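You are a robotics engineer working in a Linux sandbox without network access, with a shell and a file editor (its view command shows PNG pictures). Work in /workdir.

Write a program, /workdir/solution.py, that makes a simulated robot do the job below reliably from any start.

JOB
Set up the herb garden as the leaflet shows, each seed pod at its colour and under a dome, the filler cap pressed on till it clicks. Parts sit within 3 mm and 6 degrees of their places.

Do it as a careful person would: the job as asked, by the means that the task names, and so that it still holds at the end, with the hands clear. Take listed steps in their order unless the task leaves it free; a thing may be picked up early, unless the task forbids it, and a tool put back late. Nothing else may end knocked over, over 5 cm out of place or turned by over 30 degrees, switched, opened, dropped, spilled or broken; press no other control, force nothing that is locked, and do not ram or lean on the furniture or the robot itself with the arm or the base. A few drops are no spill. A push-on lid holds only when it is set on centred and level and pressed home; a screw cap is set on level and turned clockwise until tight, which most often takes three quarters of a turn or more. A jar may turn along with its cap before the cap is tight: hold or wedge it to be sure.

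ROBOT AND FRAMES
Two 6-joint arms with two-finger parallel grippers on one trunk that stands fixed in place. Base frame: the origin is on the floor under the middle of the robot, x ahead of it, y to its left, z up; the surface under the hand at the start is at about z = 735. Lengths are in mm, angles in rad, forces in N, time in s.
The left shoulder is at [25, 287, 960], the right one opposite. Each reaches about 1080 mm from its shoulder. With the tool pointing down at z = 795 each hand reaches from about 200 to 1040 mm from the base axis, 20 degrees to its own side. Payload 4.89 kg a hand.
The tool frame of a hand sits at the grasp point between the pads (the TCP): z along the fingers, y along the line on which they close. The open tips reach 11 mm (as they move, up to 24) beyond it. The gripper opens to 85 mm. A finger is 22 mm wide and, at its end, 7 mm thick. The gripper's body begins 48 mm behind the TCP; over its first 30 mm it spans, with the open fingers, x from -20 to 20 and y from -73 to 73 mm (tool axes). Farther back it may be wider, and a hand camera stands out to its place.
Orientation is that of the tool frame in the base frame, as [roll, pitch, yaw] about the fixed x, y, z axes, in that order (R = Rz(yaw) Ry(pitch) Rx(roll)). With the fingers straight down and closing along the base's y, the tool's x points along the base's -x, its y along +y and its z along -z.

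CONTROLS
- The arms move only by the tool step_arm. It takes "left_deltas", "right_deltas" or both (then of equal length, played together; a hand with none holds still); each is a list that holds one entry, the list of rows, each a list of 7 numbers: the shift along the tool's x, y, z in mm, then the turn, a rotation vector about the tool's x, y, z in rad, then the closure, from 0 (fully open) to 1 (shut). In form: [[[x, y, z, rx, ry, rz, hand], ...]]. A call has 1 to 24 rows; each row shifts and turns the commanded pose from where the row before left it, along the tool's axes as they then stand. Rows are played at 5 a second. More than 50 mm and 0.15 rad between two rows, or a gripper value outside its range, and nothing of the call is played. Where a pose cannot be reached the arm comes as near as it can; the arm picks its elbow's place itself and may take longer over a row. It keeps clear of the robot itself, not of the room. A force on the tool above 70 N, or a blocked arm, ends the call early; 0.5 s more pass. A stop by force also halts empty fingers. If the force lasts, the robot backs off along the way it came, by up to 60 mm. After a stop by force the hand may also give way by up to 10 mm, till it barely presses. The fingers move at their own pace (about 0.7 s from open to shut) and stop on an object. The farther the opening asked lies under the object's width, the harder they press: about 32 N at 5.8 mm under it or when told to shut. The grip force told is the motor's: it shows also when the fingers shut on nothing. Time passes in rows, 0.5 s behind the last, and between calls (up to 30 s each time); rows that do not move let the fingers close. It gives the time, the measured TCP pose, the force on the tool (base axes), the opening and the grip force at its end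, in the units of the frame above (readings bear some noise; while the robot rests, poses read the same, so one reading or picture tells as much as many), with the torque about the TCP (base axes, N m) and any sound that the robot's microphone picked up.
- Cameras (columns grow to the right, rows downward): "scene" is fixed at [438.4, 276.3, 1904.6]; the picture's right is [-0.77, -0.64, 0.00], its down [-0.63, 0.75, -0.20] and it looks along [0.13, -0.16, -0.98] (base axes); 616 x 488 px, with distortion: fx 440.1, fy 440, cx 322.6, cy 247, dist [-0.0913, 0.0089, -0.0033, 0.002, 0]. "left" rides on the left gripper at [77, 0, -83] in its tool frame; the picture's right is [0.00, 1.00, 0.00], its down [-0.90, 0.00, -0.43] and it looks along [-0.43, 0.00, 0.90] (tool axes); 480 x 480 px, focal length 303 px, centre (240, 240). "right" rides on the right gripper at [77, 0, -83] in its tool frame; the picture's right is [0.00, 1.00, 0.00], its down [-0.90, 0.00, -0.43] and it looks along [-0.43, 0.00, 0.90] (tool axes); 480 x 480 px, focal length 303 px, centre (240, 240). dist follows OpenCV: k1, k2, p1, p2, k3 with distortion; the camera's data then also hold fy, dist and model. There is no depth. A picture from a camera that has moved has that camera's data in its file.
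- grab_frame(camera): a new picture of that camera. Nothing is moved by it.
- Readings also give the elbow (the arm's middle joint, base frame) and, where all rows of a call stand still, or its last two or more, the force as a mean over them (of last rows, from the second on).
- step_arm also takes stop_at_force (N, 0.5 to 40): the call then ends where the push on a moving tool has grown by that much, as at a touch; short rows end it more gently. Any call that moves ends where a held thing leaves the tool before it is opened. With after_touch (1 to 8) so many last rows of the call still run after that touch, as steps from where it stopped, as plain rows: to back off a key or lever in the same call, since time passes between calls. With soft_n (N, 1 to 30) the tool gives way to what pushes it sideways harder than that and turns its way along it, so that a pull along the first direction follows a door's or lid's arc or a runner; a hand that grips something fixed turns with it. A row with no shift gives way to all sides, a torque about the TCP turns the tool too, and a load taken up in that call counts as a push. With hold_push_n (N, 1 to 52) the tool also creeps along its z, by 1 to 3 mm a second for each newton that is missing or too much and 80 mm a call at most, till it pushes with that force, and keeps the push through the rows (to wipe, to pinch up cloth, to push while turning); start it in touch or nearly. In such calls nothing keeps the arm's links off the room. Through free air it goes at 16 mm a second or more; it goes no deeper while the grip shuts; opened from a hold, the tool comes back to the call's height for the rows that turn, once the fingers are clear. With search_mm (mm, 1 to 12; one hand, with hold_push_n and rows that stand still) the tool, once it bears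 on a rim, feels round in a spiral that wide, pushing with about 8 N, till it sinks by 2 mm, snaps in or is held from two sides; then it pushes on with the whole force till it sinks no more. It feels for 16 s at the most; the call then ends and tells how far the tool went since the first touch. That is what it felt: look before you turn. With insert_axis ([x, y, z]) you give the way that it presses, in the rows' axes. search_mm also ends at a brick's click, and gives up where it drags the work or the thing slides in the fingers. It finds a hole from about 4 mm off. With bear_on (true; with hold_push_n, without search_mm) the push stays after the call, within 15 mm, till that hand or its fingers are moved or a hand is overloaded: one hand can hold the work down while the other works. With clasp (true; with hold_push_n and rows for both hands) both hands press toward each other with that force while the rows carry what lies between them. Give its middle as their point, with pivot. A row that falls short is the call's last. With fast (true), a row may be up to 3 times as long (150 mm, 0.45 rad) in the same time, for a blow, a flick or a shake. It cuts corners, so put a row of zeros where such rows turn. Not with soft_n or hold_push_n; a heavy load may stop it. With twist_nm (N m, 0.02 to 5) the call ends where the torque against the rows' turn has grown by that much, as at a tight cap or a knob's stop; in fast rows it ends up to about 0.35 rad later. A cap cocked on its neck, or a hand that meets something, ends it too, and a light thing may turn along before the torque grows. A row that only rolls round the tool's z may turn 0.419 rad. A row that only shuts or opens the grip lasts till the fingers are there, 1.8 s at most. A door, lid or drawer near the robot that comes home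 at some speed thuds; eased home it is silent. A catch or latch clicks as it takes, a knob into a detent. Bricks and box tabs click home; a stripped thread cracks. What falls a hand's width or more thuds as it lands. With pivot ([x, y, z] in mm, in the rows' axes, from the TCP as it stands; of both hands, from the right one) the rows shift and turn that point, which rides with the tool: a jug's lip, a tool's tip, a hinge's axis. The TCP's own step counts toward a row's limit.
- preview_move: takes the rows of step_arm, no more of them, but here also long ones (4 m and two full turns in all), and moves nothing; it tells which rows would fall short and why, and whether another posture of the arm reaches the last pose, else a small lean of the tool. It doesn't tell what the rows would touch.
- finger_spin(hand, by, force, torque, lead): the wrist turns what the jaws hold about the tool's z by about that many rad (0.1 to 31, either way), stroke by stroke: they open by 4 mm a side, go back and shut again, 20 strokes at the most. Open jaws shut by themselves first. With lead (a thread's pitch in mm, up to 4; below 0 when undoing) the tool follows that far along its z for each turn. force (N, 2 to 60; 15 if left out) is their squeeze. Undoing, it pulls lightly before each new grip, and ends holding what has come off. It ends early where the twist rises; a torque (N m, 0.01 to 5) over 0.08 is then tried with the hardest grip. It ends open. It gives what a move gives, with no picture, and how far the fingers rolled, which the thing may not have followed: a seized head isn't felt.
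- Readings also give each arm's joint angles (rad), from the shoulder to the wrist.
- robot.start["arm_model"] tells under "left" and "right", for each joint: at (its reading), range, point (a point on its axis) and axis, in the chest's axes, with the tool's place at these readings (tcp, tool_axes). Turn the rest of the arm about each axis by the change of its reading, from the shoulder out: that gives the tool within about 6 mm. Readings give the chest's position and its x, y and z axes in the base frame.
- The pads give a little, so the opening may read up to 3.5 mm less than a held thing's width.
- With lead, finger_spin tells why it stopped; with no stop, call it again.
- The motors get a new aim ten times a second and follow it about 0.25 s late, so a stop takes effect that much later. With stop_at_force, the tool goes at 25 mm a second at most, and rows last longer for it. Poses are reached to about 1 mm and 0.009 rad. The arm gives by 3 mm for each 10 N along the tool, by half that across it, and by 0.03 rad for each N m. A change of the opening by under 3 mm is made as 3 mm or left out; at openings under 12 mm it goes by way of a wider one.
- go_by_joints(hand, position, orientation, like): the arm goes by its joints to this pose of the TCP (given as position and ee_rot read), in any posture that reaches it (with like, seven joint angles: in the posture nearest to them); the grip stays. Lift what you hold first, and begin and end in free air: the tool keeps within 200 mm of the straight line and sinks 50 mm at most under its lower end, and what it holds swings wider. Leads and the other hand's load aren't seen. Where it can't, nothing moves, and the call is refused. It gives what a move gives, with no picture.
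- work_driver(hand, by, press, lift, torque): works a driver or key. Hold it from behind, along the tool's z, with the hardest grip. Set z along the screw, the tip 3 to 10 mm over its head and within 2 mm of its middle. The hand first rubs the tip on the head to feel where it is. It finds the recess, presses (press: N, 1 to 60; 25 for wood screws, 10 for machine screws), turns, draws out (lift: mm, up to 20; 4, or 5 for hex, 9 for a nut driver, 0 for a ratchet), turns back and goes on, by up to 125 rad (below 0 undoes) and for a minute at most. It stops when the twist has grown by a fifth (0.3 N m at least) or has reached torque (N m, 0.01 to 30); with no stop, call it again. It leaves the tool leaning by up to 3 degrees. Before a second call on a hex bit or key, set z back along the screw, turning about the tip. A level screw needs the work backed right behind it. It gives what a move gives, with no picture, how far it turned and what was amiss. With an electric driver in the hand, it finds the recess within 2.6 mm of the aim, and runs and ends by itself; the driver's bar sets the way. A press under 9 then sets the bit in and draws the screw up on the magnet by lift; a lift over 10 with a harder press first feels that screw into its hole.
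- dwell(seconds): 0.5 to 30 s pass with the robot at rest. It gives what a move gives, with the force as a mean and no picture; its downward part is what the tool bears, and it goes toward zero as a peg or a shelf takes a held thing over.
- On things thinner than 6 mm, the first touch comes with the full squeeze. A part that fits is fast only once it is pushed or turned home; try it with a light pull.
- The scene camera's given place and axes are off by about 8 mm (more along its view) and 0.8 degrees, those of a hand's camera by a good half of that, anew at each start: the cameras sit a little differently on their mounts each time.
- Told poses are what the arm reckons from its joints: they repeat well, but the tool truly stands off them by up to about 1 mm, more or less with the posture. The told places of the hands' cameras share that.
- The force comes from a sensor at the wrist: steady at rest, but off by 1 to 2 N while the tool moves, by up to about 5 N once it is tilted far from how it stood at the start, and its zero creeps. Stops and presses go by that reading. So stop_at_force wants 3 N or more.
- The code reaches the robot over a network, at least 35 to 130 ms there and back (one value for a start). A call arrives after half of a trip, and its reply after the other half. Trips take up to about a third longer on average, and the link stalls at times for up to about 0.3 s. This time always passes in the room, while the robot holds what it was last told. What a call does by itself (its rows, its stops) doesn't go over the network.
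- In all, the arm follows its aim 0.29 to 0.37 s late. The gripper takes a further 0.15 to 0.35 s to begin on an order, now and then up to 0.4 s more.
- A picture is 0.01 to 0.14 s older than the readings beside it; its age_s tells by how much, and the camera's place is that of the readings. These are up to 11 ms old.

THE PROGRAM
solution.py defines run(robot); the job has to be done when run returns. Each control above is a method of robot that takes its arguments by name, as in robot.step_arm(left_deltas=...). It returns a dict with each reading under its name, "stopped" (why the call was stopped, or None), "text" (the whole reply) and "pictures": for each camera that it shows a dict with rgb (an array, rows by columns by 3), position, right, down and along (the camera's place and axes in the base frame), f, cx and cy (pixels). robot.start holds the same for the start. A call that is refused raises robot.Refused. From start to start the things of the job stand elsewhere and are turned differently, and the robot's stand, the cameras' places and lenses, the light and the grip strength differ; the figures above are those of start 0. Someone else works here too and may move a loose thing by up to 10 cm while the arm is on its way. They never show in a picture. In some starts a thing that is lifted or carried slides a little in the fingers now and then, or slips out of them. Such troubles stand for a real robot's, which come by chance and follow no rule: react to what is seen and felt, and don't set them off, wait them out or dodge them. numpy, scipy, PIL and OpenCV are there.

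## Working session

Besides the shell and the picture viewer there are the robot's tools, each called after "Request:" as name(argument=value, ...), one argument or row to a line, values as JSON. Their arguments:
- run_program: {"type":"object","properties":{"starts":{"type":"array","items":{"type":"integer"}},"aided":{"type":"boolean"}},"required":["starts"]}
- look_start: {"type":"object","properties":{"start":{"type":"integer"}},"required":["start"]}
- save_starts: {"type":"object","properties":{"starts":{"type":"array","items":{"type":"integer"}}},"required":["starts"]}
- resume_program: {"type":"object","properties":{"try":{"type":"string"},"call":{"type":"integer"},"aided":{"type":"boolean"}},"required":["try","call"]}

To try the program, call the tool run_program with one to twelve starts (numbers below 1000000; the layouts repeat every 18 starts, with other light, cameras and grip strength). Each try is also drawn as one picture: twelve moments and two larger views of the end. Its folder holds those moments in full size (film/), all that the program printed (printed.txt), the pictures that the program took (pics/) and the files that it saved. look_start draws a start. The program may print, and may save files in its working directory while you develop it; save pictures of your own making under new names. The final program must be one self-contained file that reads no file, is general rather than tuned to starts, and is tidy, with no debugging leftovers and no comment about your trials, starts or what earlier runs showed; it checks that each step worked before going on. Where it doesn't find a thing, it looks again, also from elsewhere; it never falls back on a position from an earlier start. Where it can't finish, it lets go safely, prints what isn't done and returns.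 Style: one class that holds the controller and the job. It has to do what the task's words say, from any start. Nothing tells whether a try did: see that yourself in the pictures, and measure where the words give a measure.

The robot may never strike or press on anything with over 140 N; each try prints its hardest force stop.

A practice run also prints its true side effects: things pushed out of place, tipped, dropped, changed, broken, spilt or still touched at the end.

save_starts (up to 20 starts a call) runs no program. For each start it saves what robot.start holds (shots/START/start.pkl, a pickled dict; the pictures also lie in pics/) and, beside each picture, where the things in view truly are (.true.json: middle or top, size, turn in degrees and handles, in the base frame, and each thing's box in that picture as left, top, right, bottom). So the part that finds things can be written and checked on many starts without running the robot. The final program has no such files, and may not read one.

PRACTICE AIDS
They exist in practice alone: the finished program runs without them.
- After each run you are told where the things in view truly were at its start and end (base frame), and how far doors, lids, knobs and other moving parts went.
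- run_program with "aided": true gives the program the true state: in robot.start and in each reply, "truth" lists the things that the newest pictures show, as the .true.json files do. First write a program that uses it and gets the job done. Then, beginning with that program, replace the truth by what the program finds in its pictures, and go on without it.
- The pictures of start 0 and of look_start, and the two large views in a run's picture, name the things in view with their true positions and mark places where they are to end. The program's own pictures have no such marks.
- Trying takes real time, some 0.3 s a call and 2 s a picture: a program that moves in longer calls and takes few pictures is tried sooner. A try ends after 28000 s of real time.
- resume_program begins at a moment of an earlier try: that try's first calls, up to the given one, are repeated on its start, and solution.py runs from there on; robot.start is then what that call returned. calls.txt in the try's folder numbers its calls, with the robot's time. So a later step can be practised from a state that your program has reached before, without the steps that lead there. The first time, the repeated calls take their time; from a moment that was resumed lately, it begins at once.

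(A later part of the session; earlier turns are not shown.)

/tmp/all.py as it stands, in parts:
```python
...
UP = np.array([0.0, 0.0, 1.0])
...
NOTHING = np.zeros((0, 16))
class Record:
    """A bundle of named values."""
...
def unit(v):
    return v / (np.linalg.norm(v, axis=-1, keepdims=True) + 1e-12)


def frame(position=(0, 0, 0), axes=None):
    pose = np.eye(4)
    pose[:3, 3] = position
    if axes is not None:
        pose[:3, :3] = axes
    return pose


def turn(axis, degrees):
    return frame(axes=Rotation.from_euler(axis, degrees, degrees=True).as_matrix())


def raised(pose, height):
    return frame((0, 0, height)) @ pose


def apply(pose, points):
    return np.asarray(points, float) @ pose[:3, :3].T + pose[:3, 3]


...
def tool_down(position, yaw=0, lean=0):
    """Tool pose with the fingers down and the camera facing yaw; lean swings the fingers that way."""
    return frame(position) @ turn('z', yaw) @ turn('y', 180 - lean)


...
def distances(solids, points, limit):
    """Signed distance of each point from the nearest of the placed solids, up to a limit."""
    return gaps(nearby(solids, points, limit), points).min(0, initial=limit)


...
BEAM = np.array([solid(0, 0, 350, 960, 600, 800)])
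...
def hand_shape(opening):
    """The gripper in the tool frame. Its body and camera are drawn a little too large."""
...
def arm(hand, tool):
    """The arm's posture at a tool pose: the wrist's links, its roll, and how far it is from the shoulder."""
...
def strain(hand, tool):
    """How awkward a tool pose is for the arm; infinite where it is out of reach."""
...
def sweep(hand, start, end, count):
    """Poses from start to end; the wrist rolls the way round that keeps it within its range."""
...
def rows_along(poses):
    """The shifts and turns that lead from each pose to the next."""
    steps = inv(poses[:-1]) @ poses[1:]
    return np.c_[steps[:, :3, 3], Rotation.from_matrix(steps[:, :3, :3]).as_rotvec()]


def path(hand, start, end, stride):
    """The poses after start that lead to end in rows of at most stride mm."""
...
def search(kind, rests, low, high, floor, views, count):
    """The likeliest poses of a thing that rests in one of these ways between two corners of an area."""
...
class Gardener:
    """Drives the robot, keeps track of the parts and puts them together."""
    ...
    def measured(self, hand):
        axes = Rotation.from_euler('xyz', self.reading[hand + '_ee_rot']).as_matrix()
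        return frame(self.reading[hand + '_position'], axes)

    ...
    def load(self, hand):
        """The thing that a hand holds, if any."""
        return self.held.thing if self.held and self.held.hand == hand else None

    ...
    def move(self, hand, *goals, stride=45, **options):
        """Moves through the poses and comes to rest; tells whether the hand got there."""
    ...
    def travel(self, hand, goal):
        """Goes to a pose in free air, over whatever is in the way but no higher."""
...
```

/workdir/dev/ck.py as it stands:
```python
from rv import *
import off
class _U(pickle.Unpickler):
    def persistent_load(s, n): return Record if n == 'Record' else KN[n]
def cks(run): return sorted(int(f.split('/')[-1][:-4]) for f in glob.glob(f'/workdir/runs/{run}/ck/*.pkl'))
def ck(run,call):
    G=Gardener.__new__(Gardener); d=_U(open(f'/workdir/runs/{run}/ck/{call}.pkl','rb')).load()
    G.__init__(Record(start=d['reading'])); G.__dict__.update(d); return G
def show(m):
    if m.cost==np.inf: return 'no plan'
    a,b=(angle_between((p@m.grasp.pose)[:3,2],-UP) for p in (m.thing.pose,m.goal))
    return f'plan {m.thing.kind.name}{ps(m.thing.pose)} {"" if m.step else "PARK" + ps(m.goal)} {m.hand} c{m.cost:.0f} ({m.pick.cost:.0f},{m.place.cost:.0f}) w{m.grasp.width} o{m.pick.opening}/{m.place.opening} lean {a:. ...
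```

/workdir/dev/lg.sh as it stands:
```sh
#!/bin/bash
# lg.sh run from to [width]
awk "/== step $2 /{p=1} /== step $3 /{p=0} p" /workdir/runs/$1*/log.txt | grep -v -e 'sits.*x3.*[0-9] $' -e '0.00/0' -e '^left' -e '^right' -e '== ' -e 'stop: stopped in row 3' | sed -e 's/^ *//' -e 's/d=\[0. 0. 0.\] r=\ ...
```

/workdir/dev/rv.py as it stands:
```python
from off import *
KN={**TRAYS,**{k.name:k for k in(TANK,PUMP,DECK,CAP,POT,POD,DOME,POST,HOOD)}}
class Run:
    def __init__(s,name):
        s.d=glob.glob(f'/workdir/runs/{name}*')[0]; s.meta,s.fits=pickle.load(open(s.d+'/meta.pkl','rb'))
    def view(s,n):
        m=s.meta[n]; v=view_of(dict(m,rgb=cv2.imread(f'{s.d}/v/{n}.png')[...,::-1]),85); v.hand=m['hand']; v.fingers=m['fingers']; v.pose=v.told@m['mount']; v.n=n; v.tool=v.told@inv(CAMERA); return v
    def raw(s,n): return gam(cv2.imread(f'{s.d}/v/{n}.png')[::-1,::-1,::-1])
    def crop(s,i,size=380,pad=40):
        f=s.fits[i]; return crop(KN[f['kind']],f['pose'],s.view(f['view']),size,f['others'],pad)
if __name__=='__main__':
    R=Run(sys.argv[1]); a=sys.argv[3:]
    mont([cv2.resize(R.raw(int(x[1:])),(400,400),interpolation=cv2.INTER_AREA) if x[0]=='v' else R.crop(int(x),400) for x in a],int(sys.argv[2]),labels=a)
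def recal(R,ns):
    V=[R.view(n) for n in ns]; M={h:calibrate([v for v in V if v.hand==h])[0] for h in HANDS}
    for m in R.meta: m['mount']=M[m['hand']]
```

```bash
cd /workdir/dev; awk '$1+0>=212 && $1+0<=221' ../runs/015_start21/calls.txt | tr '\n' ';'; cat > /tmp/h.py <<'E'
import sys; sys.path.insert(0,'/workdir/dev')
from ck import *
r='015_start21'
G=ck(r,220); R=Run(r); v=R.view(72); m=G.held
print(m.goal.round(1))
start=raised(v.tool,30); goal=raised(m.goal@inv(m.thing.in_hand),56)
G.aim['left']=start
def mv(hand,*goals,stride=45,**k):
    legs = [path(hand, s, e, stride) for s, e in zip((G.aim[hand], *goals), goals)]
    for i,p in enumerate(np.vstack(legs)):
        a=arm(hand,p); print(i,p[:3,3].round(),p[:3,2].round(2),'wrist',a.joints[0].round(),round(a.stretch),round(a.roll,2),round(strain(hand,p),1))
    return True
G.move=mv; G.travel('left',goal)
st=pickle.load(open('../shots/0/start.pkl','rb')); print([j['range'] for j in st['arm_model']['left']['joints']] if 'joints' in st['arm_model']['left'] else st['arm_model']['left'])
E
python /tmp/h.py
```

```text
[[   0.9   -0.4    0.   422. ]
 [   0.4    0.9    0.  -108.8]
 [   0.     0.     1.   771.3]
 [   0.     0.     0.     1. ]]
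0 [331. 464. 833.] [ 0.25 -0.78 -0.57] wrist [271. 654. 971.] 238 1.33 16.9
1 [331. 464. 858.] [ 0.25 -0.78 -0.57] wrist [271. 654. 996.] 248 1.33 16.6
2 [331. 464. 883.] [ 0.25 -0.78 -0.57] wrist [ 271.  654. 1021.] 260 1.33 16.3
3 [331. 464. 908.] [ 0.25 -0.78 -0.57] wrist [ 271.  654. 1046.] 274 1.33 16.2
4 [333. 449. 908.] [ 0.25 -0.77 -0.59] wrist [ 273.  635. 1051.] 262 1.31 15.5
5 [335. 434. 908.] [ 0.25 -0.75 -0.61] wrist [ 274.  616. 1056.] 251 1.29 14.9
6 [338. 419. 908.] [ 0.25 -0.73 -0.63] wrist [ 276.  596. 1061.] 240 1.27 14.3
7 [340. 404. 908.] [ 0.26 -0.71 -0.66] wrist [ 278.  576. 1067.] 230 1.25 13.9
8 [342. 389. 908.] [ 0.26 -0.69 -0.68] wrist [ 279.  555. 1072.] 221 1.23 13.6
9 [345. 374. 908.] [ 0.26 -0.66 -0.7 ] wrist [ 281.  534. 1078.] 212 1.21 13.5
10 [347. 359. 908.] [ 0.26 -0.63 -0.73] wrist [ 283.  513. 1084.] 204 1.19 inf
11 [349. 344. 908.] [ 0.27 -0.6  -0.75] wrist [ 285.  490. 1090.] 196 1.17 inf
12 [351. 329. 908.] [ 0.27 -0.57 -0.78] wrist [ 286.  467. 1096.] 189 1.15 inf
13 [354. 314. 908.] [ 0.27 -0.53 -0.8 ] wrist [ 288.  443. 1102.] 183 1.14 inf
14 [356. 299. 908.] [ 0.27 -0.49 -0.83] wrist [ 291.  419. 1108.] 179 1.12 inf
15 [358. 284. 908.] [ 0.27 -0.45 -0.85] wrist [ 293.  394. 1113.] 177 1.1 inf
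16 [361. 269. 908.] [ 0.27 -0.41 -0.87] wrist [ 295.  368. 1119.] 178 1.08 inf
17 [363. 254. 908.] [ 0.27 -0.36 -0.89] wrist [ 298.  342. 1124.] 184 1.06 inf
18 [365. 239. 908.] [ 0.27 -0.31 -0.91] wrist [ 300.  315. 1128.] 193 1.04 inf
19 [368. 224. 908.] [ 0.27 -0.26 -0.93] wrist [ 303.  287. 1133.] 206 1.02 6.0
20 [370. 209. 908.] [ 0.26 -0.2  -0.94] wrist [ 307.  259. 1136.] 223 1.0 3.9
21 [372. 194. 908.] [ 0.26 -0.15 -0.95] wrist [ 310.  230. 1139.] 241 0.98 2.5
22 [375. 179. 908.] [ 0.25 -0.09 -0.96] wrist [ 314.  201. 1141.] 261 0.96 1.8
23 [377. 164. 908.] [ 0.25 -0.03 -0.97] wrist [ 317.  172. 1142.] 283 0.94 1.4
24 [379. 149. 908.] [ 0.24  0.02 -0.97] wrist [ 321.  143. 1143.] 305 0.92 1.2
25 [381. 134. 908.] [ 0.23  0.08 -0.97] wrist [ 326.  114. 1142.] 329 0.9 1.2
26 [384. 119. 908.] [ 0.22  0.14 -0.97] wrist [ 330.   86. 1141.] 352 0.88 1.4
27 [386. 104. 908.] [ 0.21  0.19 -0.96] wrist [ 334.   58. 1140.] 377 0.86 1.6
28 [388.  89. 908.] [ 0.2   0.24 -0.95] wrist [ 339.   30. 1137.] 401 0.84 1.9
29 [391.  74. 908.] [ 0.19  0.29 -0.94] wrist [ 344.    3. 1134.] 425 0.82 2.3
30 [393.  59. 908.] [ 0.18  0.34 -0.92] wrist [ 348.  -23. 1131.] 450 0.8 2.8
31 [395.  44. 908.] [ 0.17  0.38 -0.91] wrist [ 353.  -49. 1127.] 474 0.78 3.3
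32 [398.  29. 908.] [ 0.16  0.43 -0.89] wrist [ 358.  -74. 1123.] 498 0.76 3.9
33 [400.  14. 908.] [ 0.16  0.46 -0.87] wrist [ 362.  -98. 1119.] 522 0.74 4.5
34 [402.  -1. 908.] [ 0.15  0.5  -0.85] wrist [ 367. -122. 1114.] 545 0.72 5.2
35 [404. -16. 908.] [ 0.14  0.53 -0.84] wrist [ 371. -145. 1110.] 568 0.71 5.8
36 [407. -31. 908.] [ 0.13  0.56 -0.82] wrist [ 376. -167. 1105.] 591 0.69 6.5
37 [409. -46. 908.] [ 0.12  0.59 -0.8 ] wrist [ 380. -189. 1101.] 613 0.67 7.1
38 [411. -61. 908.] [ 0.11  0.62 -0.78] wrist [ 384. -210. 1096.] 635 0.65 7.8
39 [414. -76. 908.] [ 0.1   0.64 -0.76] wrist [ 388. -231. 1092.] 657 0.63 8.5
40 [416. -91. 908.] [ 0.1   0.66 -0.74] wrist [ 393. -252. 1087.] 678 0.61 9.1
41 [ 418. -106.  908.] [ 0.09  0.68 -0.72] wrist [ 397. -271. 1083.] 699 0.59 9.8
42 [ 421. -121.  908.] [ 0.08  0.7  -0.71] wrist [ 401. -291. 1079.] 719 0.57 10.5
43 [ 421. -121.  894.] [ 0.08  0.7  -0.71] wrist [ 401. -291. 1065.] 716 0.57 10.5
{'at': [0.25936, 0.14067, 0.0, 1.75842, 1.89927, 1.57027, 0.2604], 'range': [[-2.96706, 2.96706], [-1.65806, 1.95477], [0.0, 0.0], [0.03491, 2.86234], [-1.15192, 4.76475], [-2.96706, 2.96706], [-3.05433, 3.05433]], 'point': [[60.0, 420.0, 0.0], [24.6, 286.6, 0.0], [24.6, 286.6, 0.0], [115.8, 398.0, 420.8], [474.5, 302.8, 294.4], [441.9, 180.0, 294.4], [538.6, 154.3, 194.4]], 'axis': [[0.0, 0.0, -1.0], [0.2564, 0.9666, 0.0], [0.0, 0.0, 0.0], [0.2564, 0.9666, 0.0], [-0.2564, -0.9666, 0.0], [0.9666, -0.2564, 0.0002], [-0.0001, 0.0007, 1.0]], 'slides': [False, False, False, False, False, False, False], 'tcp': [538.6, 154.2, 52.4], 'tool_axes': [[-1.0, -0.0011, -0.0001], [-0.0011, 1.0, -0.0007], [0.0001, -0.0007, -1.0]]}
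```

```bash
cd /workdir/dev; for r in ../runs/011* ../runs/013* ../runs/014* ../runs/015*; do echo "-- $(basename $r) $(./lg.sh $(basename $r)/ 18 19 150 2>/dev/null | grep '^plan' | tail -1 | sed 's/.*t\([0-9.]*\))/t\1/')"; awk "/== step 18 /{p=1} /== step 19 /{p=0} p" $r/log.txt | grep "hold \|touch\|search\|TRUE" | sed -e 's/  */ /g' -e 's/\(touch [-0-9.]*\).*/\1/' -e 's/search.*\(\[[^[]*\]\)$/S\1/' -e 's/hold //' -e 's/gain /+/' -e 's/moved /m/' -e 's/.*TRUE/TRUE/' | tr '\n' ';' | cut -c1-420; echo; done 2>&1 | grep -v "^$"
```

```text
-- 011_start0 
 0.47 +0.30 m2.7 d=[ 0.5 0.2 -0.6] r=[-0.1 -1.1 0. ]; 0.60 +0.09 m0.6 d=[ 0. -0.3 0. ] r=[ 0.1 0.2 -0.1]; 0.65 +-0.00 m2.4 d=[ 1.2 -0. 0.4] r=[-0. -0.9 0. ]; touch ; search [ 0.8 0.2 -2.8] [-0.5 1.4 -0.1] : it sank and bears ag [0.1, 1.7, -28.4] 1.1;
-- 011_start10 
 0.64 +0.05 m1.6 d=[ 0. -0.1 0.4] r=[0.1 0.5 0. ]; 0.60 +0.03 m1.9 d=[0.5 0. 0.2] r=[-0. -0.8 -0. ]; 0.59 +0.02 m1.8 d=[-0.5 -0. 0.7] r=[ 0. 0.7 -0. ]; 0.52 +0.07 m6.3 d=[0.6 0.1 0. ] r=[-0.3 2. -0. ]; touch ;
-- 011_start2 
 0.61 +0.10 m2.4 d=[-0.5 -0. 2.2] r=[ 0.2 0.3 -0. ]; 0.75 +0.03 m0.8 d=[ 0.3 0. -0.3] r=[-0. -0.3 -0. ]; touch ;
-- 011_start3 
-- 011_start7 
 0.59 +0.20 m3.6 d=[ 0.3 -0. 0.9] r=[ 0.1 -1.1 -0.1]; 0.46 +0.20 m3.5 d=[-1.8 0.2 3. ] r=[ 0.1 0.1 -0.1]; 0.46 +0.21 m2.9 d=[-0.7 -0.2 -0.7] r=[ 0.1 -0.9 -0.1]; 0.62 +0.03 m2.4 d=[-1.6 0.1 1. ] r=[ 0.1 0.9 -0.1]; touch ; search [-10. -2.4 7.5] [6.4 5.9 6.1] [-2.8, -11.9, -0.8] 1.4;
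-- 011_start8 
 0.53 +0.17 m3.4 d=[0.3 0.1 1.9] r=[-0.2 -1.1 -0. ]; 0.55 +0.24 m2.7 d=[0.3 0.1 2.2] r=[-0.2 -0.6 0. ]; 0.71 +0.04 m2.6 d=[-0.2 0. 0.6] r=[0. 1. 0.]; 0.70 +0.07 m2.5 d=[ 0.1 -0. -0.5] r=[-0. -0.9 0. ]; touch ;
-- 013_start11 
-- 013_start3 
 0.63 +0.20 m2.4 d=[ 0.4 0.1 -0.8] r=[-0.1 -1. 0.1]; 0.67 +0.05 m8.8 d=[-3.5 0. 2.6] r=[-0. 3.2 0. ]; 0.55 +0.13 m10.8 d=[-6.1 0. 0.8] r=[ 0. 4. -0.]; touch 0.8;
-- 013_start4 
 MISHAP the fingers did not get of the lamp post;
-- 013_start5 
 0.53 +0.18 m2.3 d=[1.7 0. 1.5] r=[ 0.1 -0.2 -0.1]; 0.70 +-0.08 m3.5 d=[0.6 0. 3. ] r=[ 0. 1. -0.]; 0.70 +-0.05 m2.7 d=[ 1.1 -0. 2.3] r=[ 0. 0.4 -0. ]; touch 53.7; touch 53.4; S[2.4, -0.2, -31.0]; touch 1.8;
-- 013_start7 
 0.54 +0.22 m1.6 d=[ 0.8 -0.1 -0.6] r=[ 0.2 -0.8 -0.1]; 0.58 +-0.01 m4.6 d=[-3.9 -0. -1.5] r=[ 0.1 1. -0.1]; 0.59 +0.05 m2.8 d=[-1.9 0. 1.3] r=[ 0. 0.9 -0. ]; 0.65 +-0.00 m0.2 d=[ 0.1 -0. -0.1] r=[ 0. -0.1 -0. ]; touch 2.0;
-- 013_start9 
 0.59 +0.25 m2.8 d=[-1.5 -0.1 0.1] r=[ 0.1 0.9 -0.1]; 0.72 +0.08 m3.5 d=[-0. 0.1 -0.4] r=[-0. -1.7 -0. ]; 0.67 +-0.06 m12.6 d=[-9.9 0. -4.2] r=[-0. -2. 0.]; 0.67 +-0.04 m8.7 d=[-5. 0.1 -1.6] r=[-0.1 -2.9 0.1]; touch 29.3; touch 2.9; touch 3.0;
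-- 014_start12 
 0.57 +0.22 m1.9 d=[-0.1 -0. -0.6] r=[ 0. 0.9 -0. ]; 0.59 +0.13 m1.7 d=[0.3 0.1 1.4] r=[-0. 0.3 0. ]; touch 54.1; touch 53.4; S[1.3, -0.9, 0.0]; touch 2.4;
-- 014_start13 
 0.57 +0.19 m1.6 d=[-0.4 -0.1 1.5] r=[0.1 0.1 0. ]; 0.74 +0.03 m0.4 d=[ 0. 0.2 -0. ] r=[-0. -0.1 0. ]; 0.71 +0.01 m0.2 d=[ 0.1 0.1 -0.1] r=[ 0.1 -0.1 0. ]; touch 0.5;
-- 014_start14 
 0.53 +0.19 m1.4 d=[ 0.7 -0.2 0.8] r=[ 0.1 -0.6 0. ]; 0.75 +0.00 m0.2 d=[-0.1 0.1 0. ] r=[-0. -0. 0.]; touch 7.9; touch 1.0;
-- 014_start15 
-- 014_start16 
 0.49 +0.22 m3.0 d=[0.4 0. 1.6] r=[-0.3 0.7 0. ]; 0.72 +0.04 m0.7 d=[-0. -0. -0.1] r=[-0.1 -0.2 -0. ]; 0.75 +0.00 m0.2 d=[ 0. -0. -0.1] r=[-0. -0.1 -0. ]; 0.69 +0.03 m0.8 d=[-0. -0. 0.2] r=[0. 0.3 0. ]; touch -0.4;
-- 014_start17 
 0.51 +0.20 m2.4 d=[-0.3 0. 1.9] r=[ 0. -0.4 0. ]; 0.49 +0.29 m4.5 d=[ 0.4 0.2 -0.4] r=[-0.2 1.5 0. ]; 0.73 +0.02 m0.6 d=[-0.1 -0. 0.2] r=[-0. 0.3 0. ]; 0.72 +0.00 m0.6 d=[ 0.1 0. -0.2] r=[ 0. -0.3 0. ]; touch 0.9;
-- 015_start15 
 0.74 +0.16 m7.5 d=[ 2. 0.1 -2.4] r=[ 0. -3. -0.]; 0.61 +0.14 m3.5 d=[ 1.4 -0.1 -0.2] r=[-0. -1.6 0. ]; touch 18.7; touch 17.0; touch 10.6; touch 9.6;
-- 015_start17 
-- 015_start19 
 0.47 +0.13 m3.8 d=[-1.4 -0.1 3.4] r=[-0. 0.3 -0. ]; 0.63 +0.15 m2.0 d=[0. 0. 1.5] r=[-0.1 -0.5 0. ]; 0.74 +0.00 m0.4 d=[-0.2 -0. 0.2] r=[-0. 0.1 0. ]; 0.72 +0.01 m0.5 d=[-0.1 -0. 0.1] r=[0. 0.2 0. ]; touch 0.3;
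-- 015_start21 
 0.81 +0.02 m0.5 d=[-0. -0. -0.3] r=[ 0. 0.1 -0. ]; 0.50 +0.26 m4.8 d=[-1.9 0.2 -0.3] r=[-0. 2.5 0.1]; 0.73 +0.04 m1.8 d=[ 0. 0.1 -0.2] r=[ 0. -0.9 -0. ]; 0.76 +0.01 m0.3 d=[-0. 0. -0.2] r=[ 0. -0. -0.]; touch 59.8; touch 5.0; touch 5.0;
-- 015_start22 
 0.35 +0.32 m8.2 d=[ 5.6 -0.2 -1. ] r=[ 0.2 -3. -0.3]; MISHAP the fingers did not get of the lamp post; 0.44 +0.26 m2.7 d=[ 1.3 -0.1 0.9] r=[ 0.2 -0.9 -0.3]; 0.57 +0.13 m3.2 d=[-1.5 0.2 1.4] r=[ 0.1 1.2 -0.1]; touch 55.7; touch 55.7; S[0.3, 0.2, -0.8]; touch 55.1; touch 55.1; 0.52 +0.21 m6.7 d=[-3.3 -0.1 1.7] r=[-0.2 3.1 0.3]; 0.67 +0.06 m1.0 d=[-0.8 -0. -0.1] r=[-0. -0.1 0.1]; touch 36.0; touch 33.9; touch 33.6; S[3
-- 015_start24 
 0.35 +0.31 m1.6 d=[0.3 0.2 0.4] r=[-0.4 -0.4 -0. ]; 0.66 +0.05 m0.9 d=[-0.5 -0.1 0.3] r=[-0.1 -0.1 -0. ]; 0.73 +0.01 m0.3 d=[ 0.1 -0.1 -0.1] r=[-0. -0.1 -0. ]; touch 0.8;
-- 015_start28 
 0.69 +0.02 m0.4 d=[-0.1 0.1 0.1] r=[ 0. -0.1 0. ]; 0.63 +0.04 m2.4 d=[-0.3 -0.1 0.7] r=[-0. 0.8 -0. ]; 0.63 +0.01 m1.2 d=[0. 0. 0.3] r=[0.1 0.4 0. ]; 0.62 +0.04 m3.1 d=[0.1 0.1 0.1] r=[-0. -1.1 0. ]; touch 0.4;
-- 015_start29 
 0.51 +0.27 m2.6 d=[-0.9 -0.1 -1. ] r=[ 0.1 -1.1 -0.1]; 0.56 +0.08 m2.3 d=[ 1.1 -0.1 1.8] r=[ 0.1 -0.4 -0. ]; touch 53.2; touch 52.3; S[0.7, -0.1, -22.1]; touch 1.1;
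```

```bash
cd /workdir/dev; cat build.py; cat > /tmp/x.py <<'E'
def run(robot):
    G = Gardener(robot); G.room = lambda *a: Record(solids=NOTHING)
    G.move('right', tool_down((430, -560, 1175)))
    def T(p, z, roll):
        pose = frame(p); z = pose[:3, 2] = unit(np.array(z)); link = arm('left', pose).link
        x = pose[:3, 0] = -link * np.cos(roll) - np.cross(z, link) * np.sin(roll); pose[:3, 1] = np.cross(z, x); return pose
    a, b = T((331, 464, 908), (0.25, -0.78, -0.57), 1.33), T((421, -121, 908), (0.08, 0.7, -0.71), 0.57)
    play = G.robot.step_arm
    def spy(**k):
        o = play(**k)
        print(len(k['left_deltas'][0]), o['time'], o['stopped'], o['left_position'], [l[:330] for l in o['text'].split('\n') if not l.startswith(('left_', 'right_', 'chest', 'time'))])
        return o
    G.robot = Record(step_arm=spy, Refused=robot.Refused)
    print(G.move('left', raised(a, 150), a))
    P = path('left', a, b, 16); print(P[23][:3, 3])
    G.play('left', rows_along(np.vstack([[a], P[:24]])))
    G.aim['left'] = G.measured('left')
    c = tool_down((500, 700, 1100)); print(G.move('left', c))
    P = path('left', c, tool_down((500, 0, 1100)), 45); print(P[10][:3, 3])
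    G.play('left', rows_along(np.vstack([[c], P[:11]])))
    G.aim['left'] = G.measured('left')
    print(G.move('left', tool_down((1100, 200, 1100))))
E
python build.py extra=/tmp/x.py
```

```text
import sys,glob,re
a=dict(x.split('=') for x in sys.argv[1:])
s=''.join(open(f).read() for f in sorted(glob.glob('/workdir/dev/src/*.py')))
if 'final' in a:
    s=''.join(l for l in s.splitlines(True) if not l.rstrip().endswith('#D'))
else:
    r=(a['run'],int(a['call'])) if 'run' in a else None
    s+=f"\nRESUME={r}\nSTOP_AT={a.get('stop',99)}\n"+open('/workdir/dev/debug.py').read()+(open(a['extra']).read() if 'extra' in a else '')
compile(s,'s','exec'); open('/workdir/solution.py','w').write(s); print(len(s.splitlines()),'lines')
1729 lines
```

Request:
run_program(
  starts=[17],
  aided=true,
)

```text
start 17: the program ran to its end; ended at 18 s after 6 calls; force stops 0; side effects: none; picture: runs/016_start17/film.png
truly, at the start (base frame, mm): herb garden tank middle [715.0, 25.0, 773.0], turned -88.0 degrees; water pump middle [546.0, 406.0, 761.0], turned 77.0 degrees; planting deck middle [774.0, 366.0, 751.0], turned -90.0 degrees; net pot middle [656.0, 471.0, 765.0], turned -90.0 degrees; basil seed pod middle [633.0, -324.0, 769.0], turned 102.0 degrees; sprouting dome middle [607.0, -167.0, 757.0], turned -90.0 degrees; net pot middle [657.0, 418.0, 765.0], turned -90.0 degrees; chives seed pod middle [669.0, -167.0, 769.0], turned -90.0 degrees; sprouting dome middle [571.0, -219.0, 757.0], turned -90.0 degrees; net pot middle [657.0, 365.0, 765.0], turned -90.0 degrees; dill seed pod middle [669.0, -272.0, 769.0], turned -90.0 degrees; sprouting dome middle [607.0, -272.0, 757.0], turned -90.0 degrees; net pot middle [657.0, 313.0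, 765.0], turned -90.0 degrees; mint seed pod middle [758.0, -424.0, 765.0], turned 81.0 degrees; sprouting dome middle [571.0, -325.0, 757.0], turned -90.0 degrees; net pot middle [563.0, 254.0, 765.0], turned -74.0 degrees
truly, at the end (base frame, mm): herb garden tank middle [715.0, 25.0, 773.0], turned -88.0 degrees; water pump middle [546.0, 406.0, 761.0], turned 77.0 degrees; planting deck middle [774.0, 366.0, 751.0], turned -90.0 degrees; net pot middle [656.0, 471.0, 765.0], turned -90.0 degrees; basil seed pod middle [633.0, -324.0, 769.0], turned 102.0 degrees; sprouting dome middle [607.0, -167.0, 757.0], turned -90.0 degrees; net pot middle [657.0, 418.0, 765.0], turned -90.0 degrees; chives seed pod middle [669.0, -167.0, 769.0], turned -90.0 degrees; sprouting dome middle [571.0, -219.0, 757.0], turned -90.0 degrees; net pot middle [657.0, 365.0, 765.0], turned -90.0 degrees; dill seed pod middle [669.0, -272.0, 769.0], turned -90.0 degrees; sprouting dome middle [607.0, -272.0, 757.0], turned -90.0 degrees; net pot middle [657.0, 313.0, 765.0], turned -90.0 degrees; mint seed pod middle [758.0, -424.0, 765.0], turned 81.0 degrees; sprouting dome middle [571.0, -325.0, 757.0], turned -90.0 degrees; net pot middle [563.0, 254.0, 765.0], turned -74.0 degrees
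16 6.9 None [331.7, 463.6, 907.8] ["left joints allow a turn about the tool's z of: [1.571, -4.363]"]
True
[386.38 104.   908.  ]
24 8.7 None [342.1, 394.4, 908.2] ["left hand out of reach, approached as far as the arm can: row 5 (row 5: the arm would meet the robot's body; short by 6.0 mm and 0.017 rad)", "left joints allow a turn about the tool's z of: [1.745, 0.0]"]
11 11.7 None [500.6, 700.6, 1099.2] ["left joints allow a turn about the tool's z of: [2.094, -3.84]"]
True
[ 500.    218.75 1100.  ]
11 14.6 None [500.1, 219.0, 1099.7] ["left joints allow a turn about the tool's z of: [3.142, -2.793]"]
16 17.5 None [866.4, 207.1, 1101.2] ['left hand out of reach, approached as far as the arm can: row 9 (row 9: joint 3 at its end (1 is at the shoulder); short by 20.0 mm and 0.0 rad)', "left joints allow a turn about the tool's z of: [3.142, -2.967]"]
False
```

```bash
cd /workdir/dev; cat > /tmp/x.py <<'E'
def run(robot):
    G = Gardener(robot); rng = np.random.default_rng(0); out = []
    G.move('right', tool_down((430, -560, 1175)))
    c = tool_down((600, 300, 1000)); G.move('left', c)
    while len(out) < 900:
        p = rng.uniform((200, -250, 760), (600, 650, 1200))
        t = frame(p) @ turn('z', rng.uniform(0, 360)) @ turn('y', 180 - rng.choice([0, 12, 24, 36, 45, 56])) @ turn('z', rng.uniform(0, 360))
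        a = arm('left', t)
        if abs(a.roll) > 2.93 or a.stretch > 808 or a.stretch < 150: continue
        P = sweep('left', c, t, 24)
        try: o = robot.preview_move(left_deltas=[[[*r, 0] for r in rows_along(P).tolist()]])
        except robot.Refused as e: print(e); break
        out.append((P, o['text']))
    pickle.dump(out, open('prev.pkl', 'wb'))
E
python build.py extra=/tmp/x.py
```

```text
1721 lines
```

Request:
run_program(
  starts=[17],
  aided=true,
)

```text
start 17: the program ran to its end; ended at 99 s after 902 calls; force stops 0; side effects: none; picture: runs/017_start17/film.png
truly, at the start (base frame, mm): herb garden tank middle [715.0, 25.0, 773.0], turned -88.0 degrees; water pump middle [546.0, 406.0, 761.0], turned 77.0 degrees; planting deck middle [774.0, 366.0, 751.0], turned -90.0 degrees; net pot middle [656.0, 471.0, 765.0], turned -90.0 degrees; basil seed pod middle [633.0, -324.0, 769.0], turned 102.0 degrees; sprouting dome middle [607.0, -167.0, 757.0], turned -90.0 degrees; net pot middle [657.0, 418.0, 765.0], turned -90.0 degrees; chives seed pod middle [669.0, -167.0, 769.0], turned -90.0 degrees; sprouting dome middle [571.0, -219.0, 757.0], turned -90.0 degrees; net pot middle [657.0, 365.0, 765.0], turned -90.0 degrees; dill seed pod middle [669.0, -272.0, 769.0], turned -90.0 degrees; sprouting dome middle [607.0, -272.0, 757.0], turned -90.0 degrees; net pot middle [657.0, 313.0, 765.0], turned -90.0 degrees; mint seed pod middle [758.0, -424.0, 765.0], turned 81.0 degrees; sprouting dome middle [571.0, -325.0, 757.0], turned -90.0 degrees; net pot middle [563.0, 254.0, 765.0], turned -74.0 degrees
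truly, at the end (base frame, mm): herb garden tank middle [715.0, 25.0, 773.0], turned -88.0 degrees; water pump middle [546.0, 406.0, 761.0], turned 77.0 degrees; planting deck middle [774.0, 366.0, 751.0], turned -90.0 degrees; net pot middle [656.0, 471.0, 765.0], turned -90.0 degrees; basil seed pod middle [633.0, -324.0, 769.0], turned 102.0 degrees; sprouting dome middle [607.0, -167.0, 757.0], turned -90.0 degrees; net pot middle [657.0, 418.0, 765.0], turned -90.0 degrees; chives seed pod middle [669.0, -167.0, 769.0], turned -90.0 degrees; sprouting dome middle [571.0, -219.0, 757.0], turned -90.0 degrees; net pot middle [657.0, 365.0, 765.0], turned -90.0 degrees; dill seed pod middle [669.0, -272.0, 769.0], turned -90.0 degrees; sprouting dome middle [607.0, -272.0, 757.0], turned -90.0 degrees; net pot middle [657.0, 313.0, 765.0], turned -90.0 degrees; mint seed pod middle [758.0, -424.0, 765.0], turned 81.0 degrees; sprouting dome middle [571.0, -325.0, 757.0], turned -90.0 degrees; net pot middle [563.0, 254.0, 765.0], turned -74.0 degrees
```

```bash
cd /workdir/dev; python - <<'E'
import pickle,re,collections
O=pickle.load(open('../runs/017_start17/prev.pkl','rb'))
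C=collections.Counter(re.sub(r'[-\d.]+(, [\d]+)*','N',t)[:130] for P,t in O)
for k,v in C.most_common(8): print(v,repr(k))
print([t for P,t in O if 'body' in t][0][:700])
E
```

```text
872 'every row is in reach'
16 'left hand would fall short: row N (row N: the arm would meet the other arm; short by N mm and N rad; no clear posture reaches the '
12 "left hand would fall short: row N (row N: the arm would meet the robot's body; short by N mm and N rad; no clear posture reaches t"
left hand would fall short: row 24 (row 24: the arm would meet the robot's body; short by 8.0 mm and 0.035 rad; no clear posture reaches the last pose from here; it does with the tool turned by [-0.367, 0.244, -0.279] rad about the base axes)
```

```bash
cd /workdir/dev; python build.py; cat > /tmp/h.py <<'E'
import sys,re; sys.path.insert(0,'/workdir/dev')
from ck import *
O=pickle.load(open('../runs/017_start17/prev.pkl','rb'))
def geo(t):
    a=arm('left',t); w=a.joints[0]; off=w-(60,420,960); h=np.arctan2(off[1],off[0])+np.arcsin(134/max(norm(off[:2]),134)); out=np.array([np.cos(h),np.sin(h),0])
    o=off-100*a.link; s=max(a.stretch,60); el=np.arctan2(o[2],o@out)+np.arccos(np.clip((431**2+s*s-392**2)/(2*431*s),-1,1))
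    sh=np.array([60,420,960])+134*np.array([out[1],-out[0],0]); e=sh+431*(np.cos(el)*out+np.sin(el)*UP)
    return a,np.degrees(h),e
good=[]
for P,t in O:
    m=re.search(r'row (\d+): the arm would meet the (\S+)',t)
    k=int(m[1]) if m else 25
    good+=[geo(p) for p in P[max(k-3,0):k]]
    if m:
        a,h,e=geo(P[k]); print(m[2],P[k][:3,3].round(),P[k][:3,2].round(2),'wrist',a.joints[0].round(),'st',round(a.stretch),'head',round(h),'elbow',e.round(),'strain',round(strain('left',P[k]),1))
print('good by elbow y');
for a,h,e in sorted(good,key=lambda g:norm(g[2][:2]))[:60:5]: print('wrist',a.joints[0].round(),'st',round(a.stretch),'head',round(h),'elbow',e.round())
print('good by stretch')
for a,h,e in sorted(good,key=lambda g:g[0].stretch)[:30:3]: print('wrist',a.joints[0].round(),'st',round(a.stretch),'head',round(h),'elbow',e.round())
E
python /tmp/h.py | sort -s -k1,1
```

```text
1707 lines
good by elbow y
good by stretch
other [ 253. -223.  906.] [ 0.2  -0.01 -0.98] wrist [ 205. -220. 1143.] st 570 head -65 elbow [  24.  175. 1338.] strain inf
other [ 344. -142.  893.] [ 0.7   0.31 -0.65] wrist [ 175. -217. 1049.] st 541 head -68 elbow [  28.  144. 1316.] strain inf
other [237. -35. 805.] [ 0.4   0.56 -0.73] wrist [ 140. -170.  981.] st 496 head -69 elbow [  17.  155. 1323.] strain inf
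other [ 339. -201. 1066.] [ 0.44  0.36 -0.82] wrist [ 232. -288. 1265.] st 696 head -66 elbow [  32.  157. 1326.] strain inf
other [ 249. -205. 1043.] [ 0.12  0.39 -0.91] wrist [ 219. -299. 1264.] st 713 head -67 elbow [  29.  149. 1320.] strain inf
other [ 280. -157.  784.] [ 0.54  0.16 -0.82] wrist [ 148. -196.  984.] st 508 head -69 elbow [  31.  117. 1293.] strain inf
other [ 285. -135.  876.] [ 0.33  0.43 -0.84] wrist [ 205. -240. 1078.] st 586 head -66 elbow [  33.  149. 1320.] strain inf
other [ 342. -105.  844.] [ 0.41  0.52 -0.75] wrist [ 241. -230. 1025.] st 576 head -63 elbow [  59.  127. 1303.] strain inf
other [ 236. -227.  949.] [-0.48  0.3  -0.82] wrist [ 352. -301. 1148.] st 722 head -58 elbow [ 103.   98. 1274.] strain inf
other [ 260. -200.  813.] [ 0.  0. -1.] wrist [ 260. -200. 1055.] st 546 head -60 elbow [  65.  142. 1315.] strain inf
other [ 234.  -93. 1020.] [ 0.36  0.19 -0.91] wrist [ 147. -139. 1241.] st 533 head -68 elbow [ -32.  292. 1383.] strain inf
other [ 223. -239. 1042.] [ 0.27 -0.31 -0.91] wrist [ 158. -165. 1263.] st 553 head -67 elbow [ -16.  255. 1373.] strain inf
other [ 347. -186. 1120.] [ 0.58 -0.08 -0.81] wrist [ 206. -167. 1316.] st 590 head -63 elbow [  -7.  255. 1375.] strain inf
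other [ 289. -228.  983.] [ 0.28  0.3  -0.91] wrist [ 221. -300. 1204.] st 679 head -67 elbow [  33.  141. 1314.] strain inf
other [ 248. -154. 1042.] [ 0.57 -0.02 -0.82] wrist [ 110. -149. 1241.] st 525 head -71 elbow [ -35.  282. 1379.] strain inf
other [ 241. -230. 1016.] [-0. -0. -1.] wrist [ 241. -230. 1258.] st 635 head -63 elbow [  22.  199. 1352.] strain inf
robot's [201. 522. 775.] [-0.11 -0.82 -0.56] wrist [227. 721. 910.] st 263 head 84 elbow [ 208.  548. 1367.] strain 17.6
robot's [210. -56. 820.] [ 0.23 -0.8  -0.56] wrist [155. 137. 955.] st 222 head -45 elbow [ 190.  101. 1252.] strain 18.1
robot's [355. 359. 766.] [ 0.53  0.63 -0.56] wrist [226. 206. 902.] st 175 head -23 elbow [ 350.  155. 1181.] strain inf
robot's [ 205. -203.  770.] [-0. -0. -1.] wrist [ 205. -203. 1012.] st 528 head -65 elbow [  50.  126. 1302.] strain inf
robot's [272. 411. 898.] [-0.08 -0.17 -0.98] wrist [ 291.  451. 1135.] st 213 head 43 elbow [ -50.  136. 1293.] strain 3.5
robot's [307. 104. 783.] [ 0.57 -0.35 -0.75] wrist [170. 188. 964.] st 157 head -33 elbow [ 256.  132. 1248.] strain inf
robot's [239. 369. 963.] [-0.51 -0.65 -0.56] wrist [ 363.  527. 1098.] st 323 head 44 elbow [  80.  252. 1379.] strain 18.1
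robot's [264. 265. 911.] [ 0.02 -0.41 -0.91] wrist [ 259.  363. 1132.] st 197 head 24 elbow [-176.  166. 1249.] strain inf
robot's [209. 213. 813.] [ 0.  0. -1.] wrist [ 209.  213. 1055.] st 151 head -22 elbow [ -89.  337. 1378.] strain inf
robot's [294. 412. 883.] [ 0.16 -0.5  -0.85] wrist [ 255.  533. 1089.] st 193 head 66 elbow [  78.  126. 1302.] strain inf
robot's [266. 156. 791.] [ 0.8   0.1  -0.59] wrist [ 71. 131. 933.] st 183 head -60 elbow [ 104.   74. 1247.] strain inf
robot's [332. 354. 917.] [ 0.25 -0.63 -0.73] wrist [ 272.  507. 1095.] st 208 head 58 elbow [  38.  129. 1304.] strain 12.9
wrist [ 255.  489. 1139.] st 175 head 60 elbow [  21.   85. 1261.]
wrist [ 286.  513. 1266.] st 324 head 56 elbow [   9.  108. 1282.]
wrist [ 274.  520. 1189.] st 244 head 60 elbow [  32.  106. 1283.]
wrist [ 289.  536. 1319.] st 379 head 58 elbow [  31.  118. 1295.]
wrist [ 280.  475. 1152.] st 186 head 50 elbow [  -6.  132. 1301.]
wrist [ 369. -358. 1005.] st 735 head -59 elbow [ 134.   35. 1184.]
wrist [ 378. -331. 1016.] st 714 head -58 elbow [ 136.   51. 1208.]
wrist [ 271.  522. 1097.] st 201 head 61 elbow [  54.  136. 1311.]
wrist [ 221. -182. 1022.] st 512 head -63 elbow [  55.  139. 1313.]
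wrist [ 387. -305. 1028.] st 693 head -56 elbow [ 137.   66. 1229.]
wrist [ 91. 138. 949.] st 175 head -56 elbow [ 122.   93. 1264.]
wrist [ 257. -207. 1037.] st 558 head -61 elbow [  62.  141. 1315.]
wrist [ 280.  292. 1070.] st 151 head 2 elbow [ 136.  288. 1385.]
wrist [ 226.  205. 1008.] st 155 head -23 elbow [ 199.  216. 1338.]
wrist [286. 598. 993.] st 161 head 66 elbow [ 209.  424. 1386.]
wrist [ 292.  292. 1080.] st 163 head 2 elbow [ 112.  287. 1388.]
wrist [ 298.  586. 1005.] st 166 head 62 elbow [ 201.  401. 1388.]
wrist [ 266.  279. 1109.] st 171 head -2 elbow [-123.  292. 1352.]
wrist [ 317.  545. 1063.] st 173 head 54 elbow [ 190.  371. 1389.]
wrist [ 331.  353. 1056.] st 174 head 15 elbow [  30.  273. 1386.]
wrist [253. 209. 935.] st 174 head -20 elbow [ 310.  188. 1256.]
wrist [ 348.  513. 1003.] st 176 head 44 elbow [ 210.  379. 1384.]
```

```bash
cd /workdir/dev; cat > /tmp/h.py <<'E'
import sys,re; sys.path.insert(0,'/workdir/dev')
from ck import *
O=pickle.load(open('../runs/017_start17/prev.pkl','rb'))
def geo(t):
    a=arm('left',t); w=a.joints[0]; off=w-(60,420,960); h=np.arctan2(off[1],off[0])+np.arcsin(134/max(norm(off[:2]),134)); out=np.array([np.cos(h),np.sin(h),0])
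    r=[]
    for k in (134,180,220):
        sh=np.array([60,420,960])+k*np.array([out[1],-out[0],0])
        r.append(norm(apply(t,[(77,0,-83),(0,0,-50)])-sh,axis=1).min())
    return np.r_[r,a.stretch].round()
good=[]
for P,t in O:
    m=re.search(r'row (\d+): the arm would meet the (\S+)',t)
    k=int(m[1]) if m else 25
    good+=[geo(p) for p in P[max(k-3,0):k]]
    if m and m[2]!='other': print(P[k][:3,3].round(),geo(P[k]), round(distances(BEAM,apply(P[k],hand_shape(85).points),99).min()))
good=np.array(good)
for i in range(3): print(np.sort(good[:,i])[:12])
E
python /tmp/h.py
```

```text
[201. 522. 775.] [223. 228. 240. 263.] 12
[210. -56. 820.] [412. 415. 421. 222.] -17
[355. 359. 766.] [297. 325. 353. 175.] 65
[ 205. -203.  770.] [561. 564. 570. 528.] -26
[272. 411. 898.] [159. 153. 148. 213.] 99
[307. 104. 783.] [318. 326. 338. 157.] 13
[239. 369. 963.] [139. 140. 152. 323.] 99
[264. 265. 911.] [ 83.  92. 115. 197.] 99
[209. 213. 813.] [237. 242. 253. 151.] 2
[294. 412. 883.] [130. 113. 113. 193.] 97
[266. 156. 791.] [330. 356. 382. 183.] -12
[332. 354. 917.] [150. 123. 109. 208.] 99
[104. 106. 117. 119. 123. 124. 126. 128. 131. 133. 133. 134.]
[111. 118. 119. 119. 120. 121. 122. 125. 126. 129. 130. 130.]
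[112. 117. 121. 126. 127. 127. 130. 131. 131. 134. 134. 135.]
```

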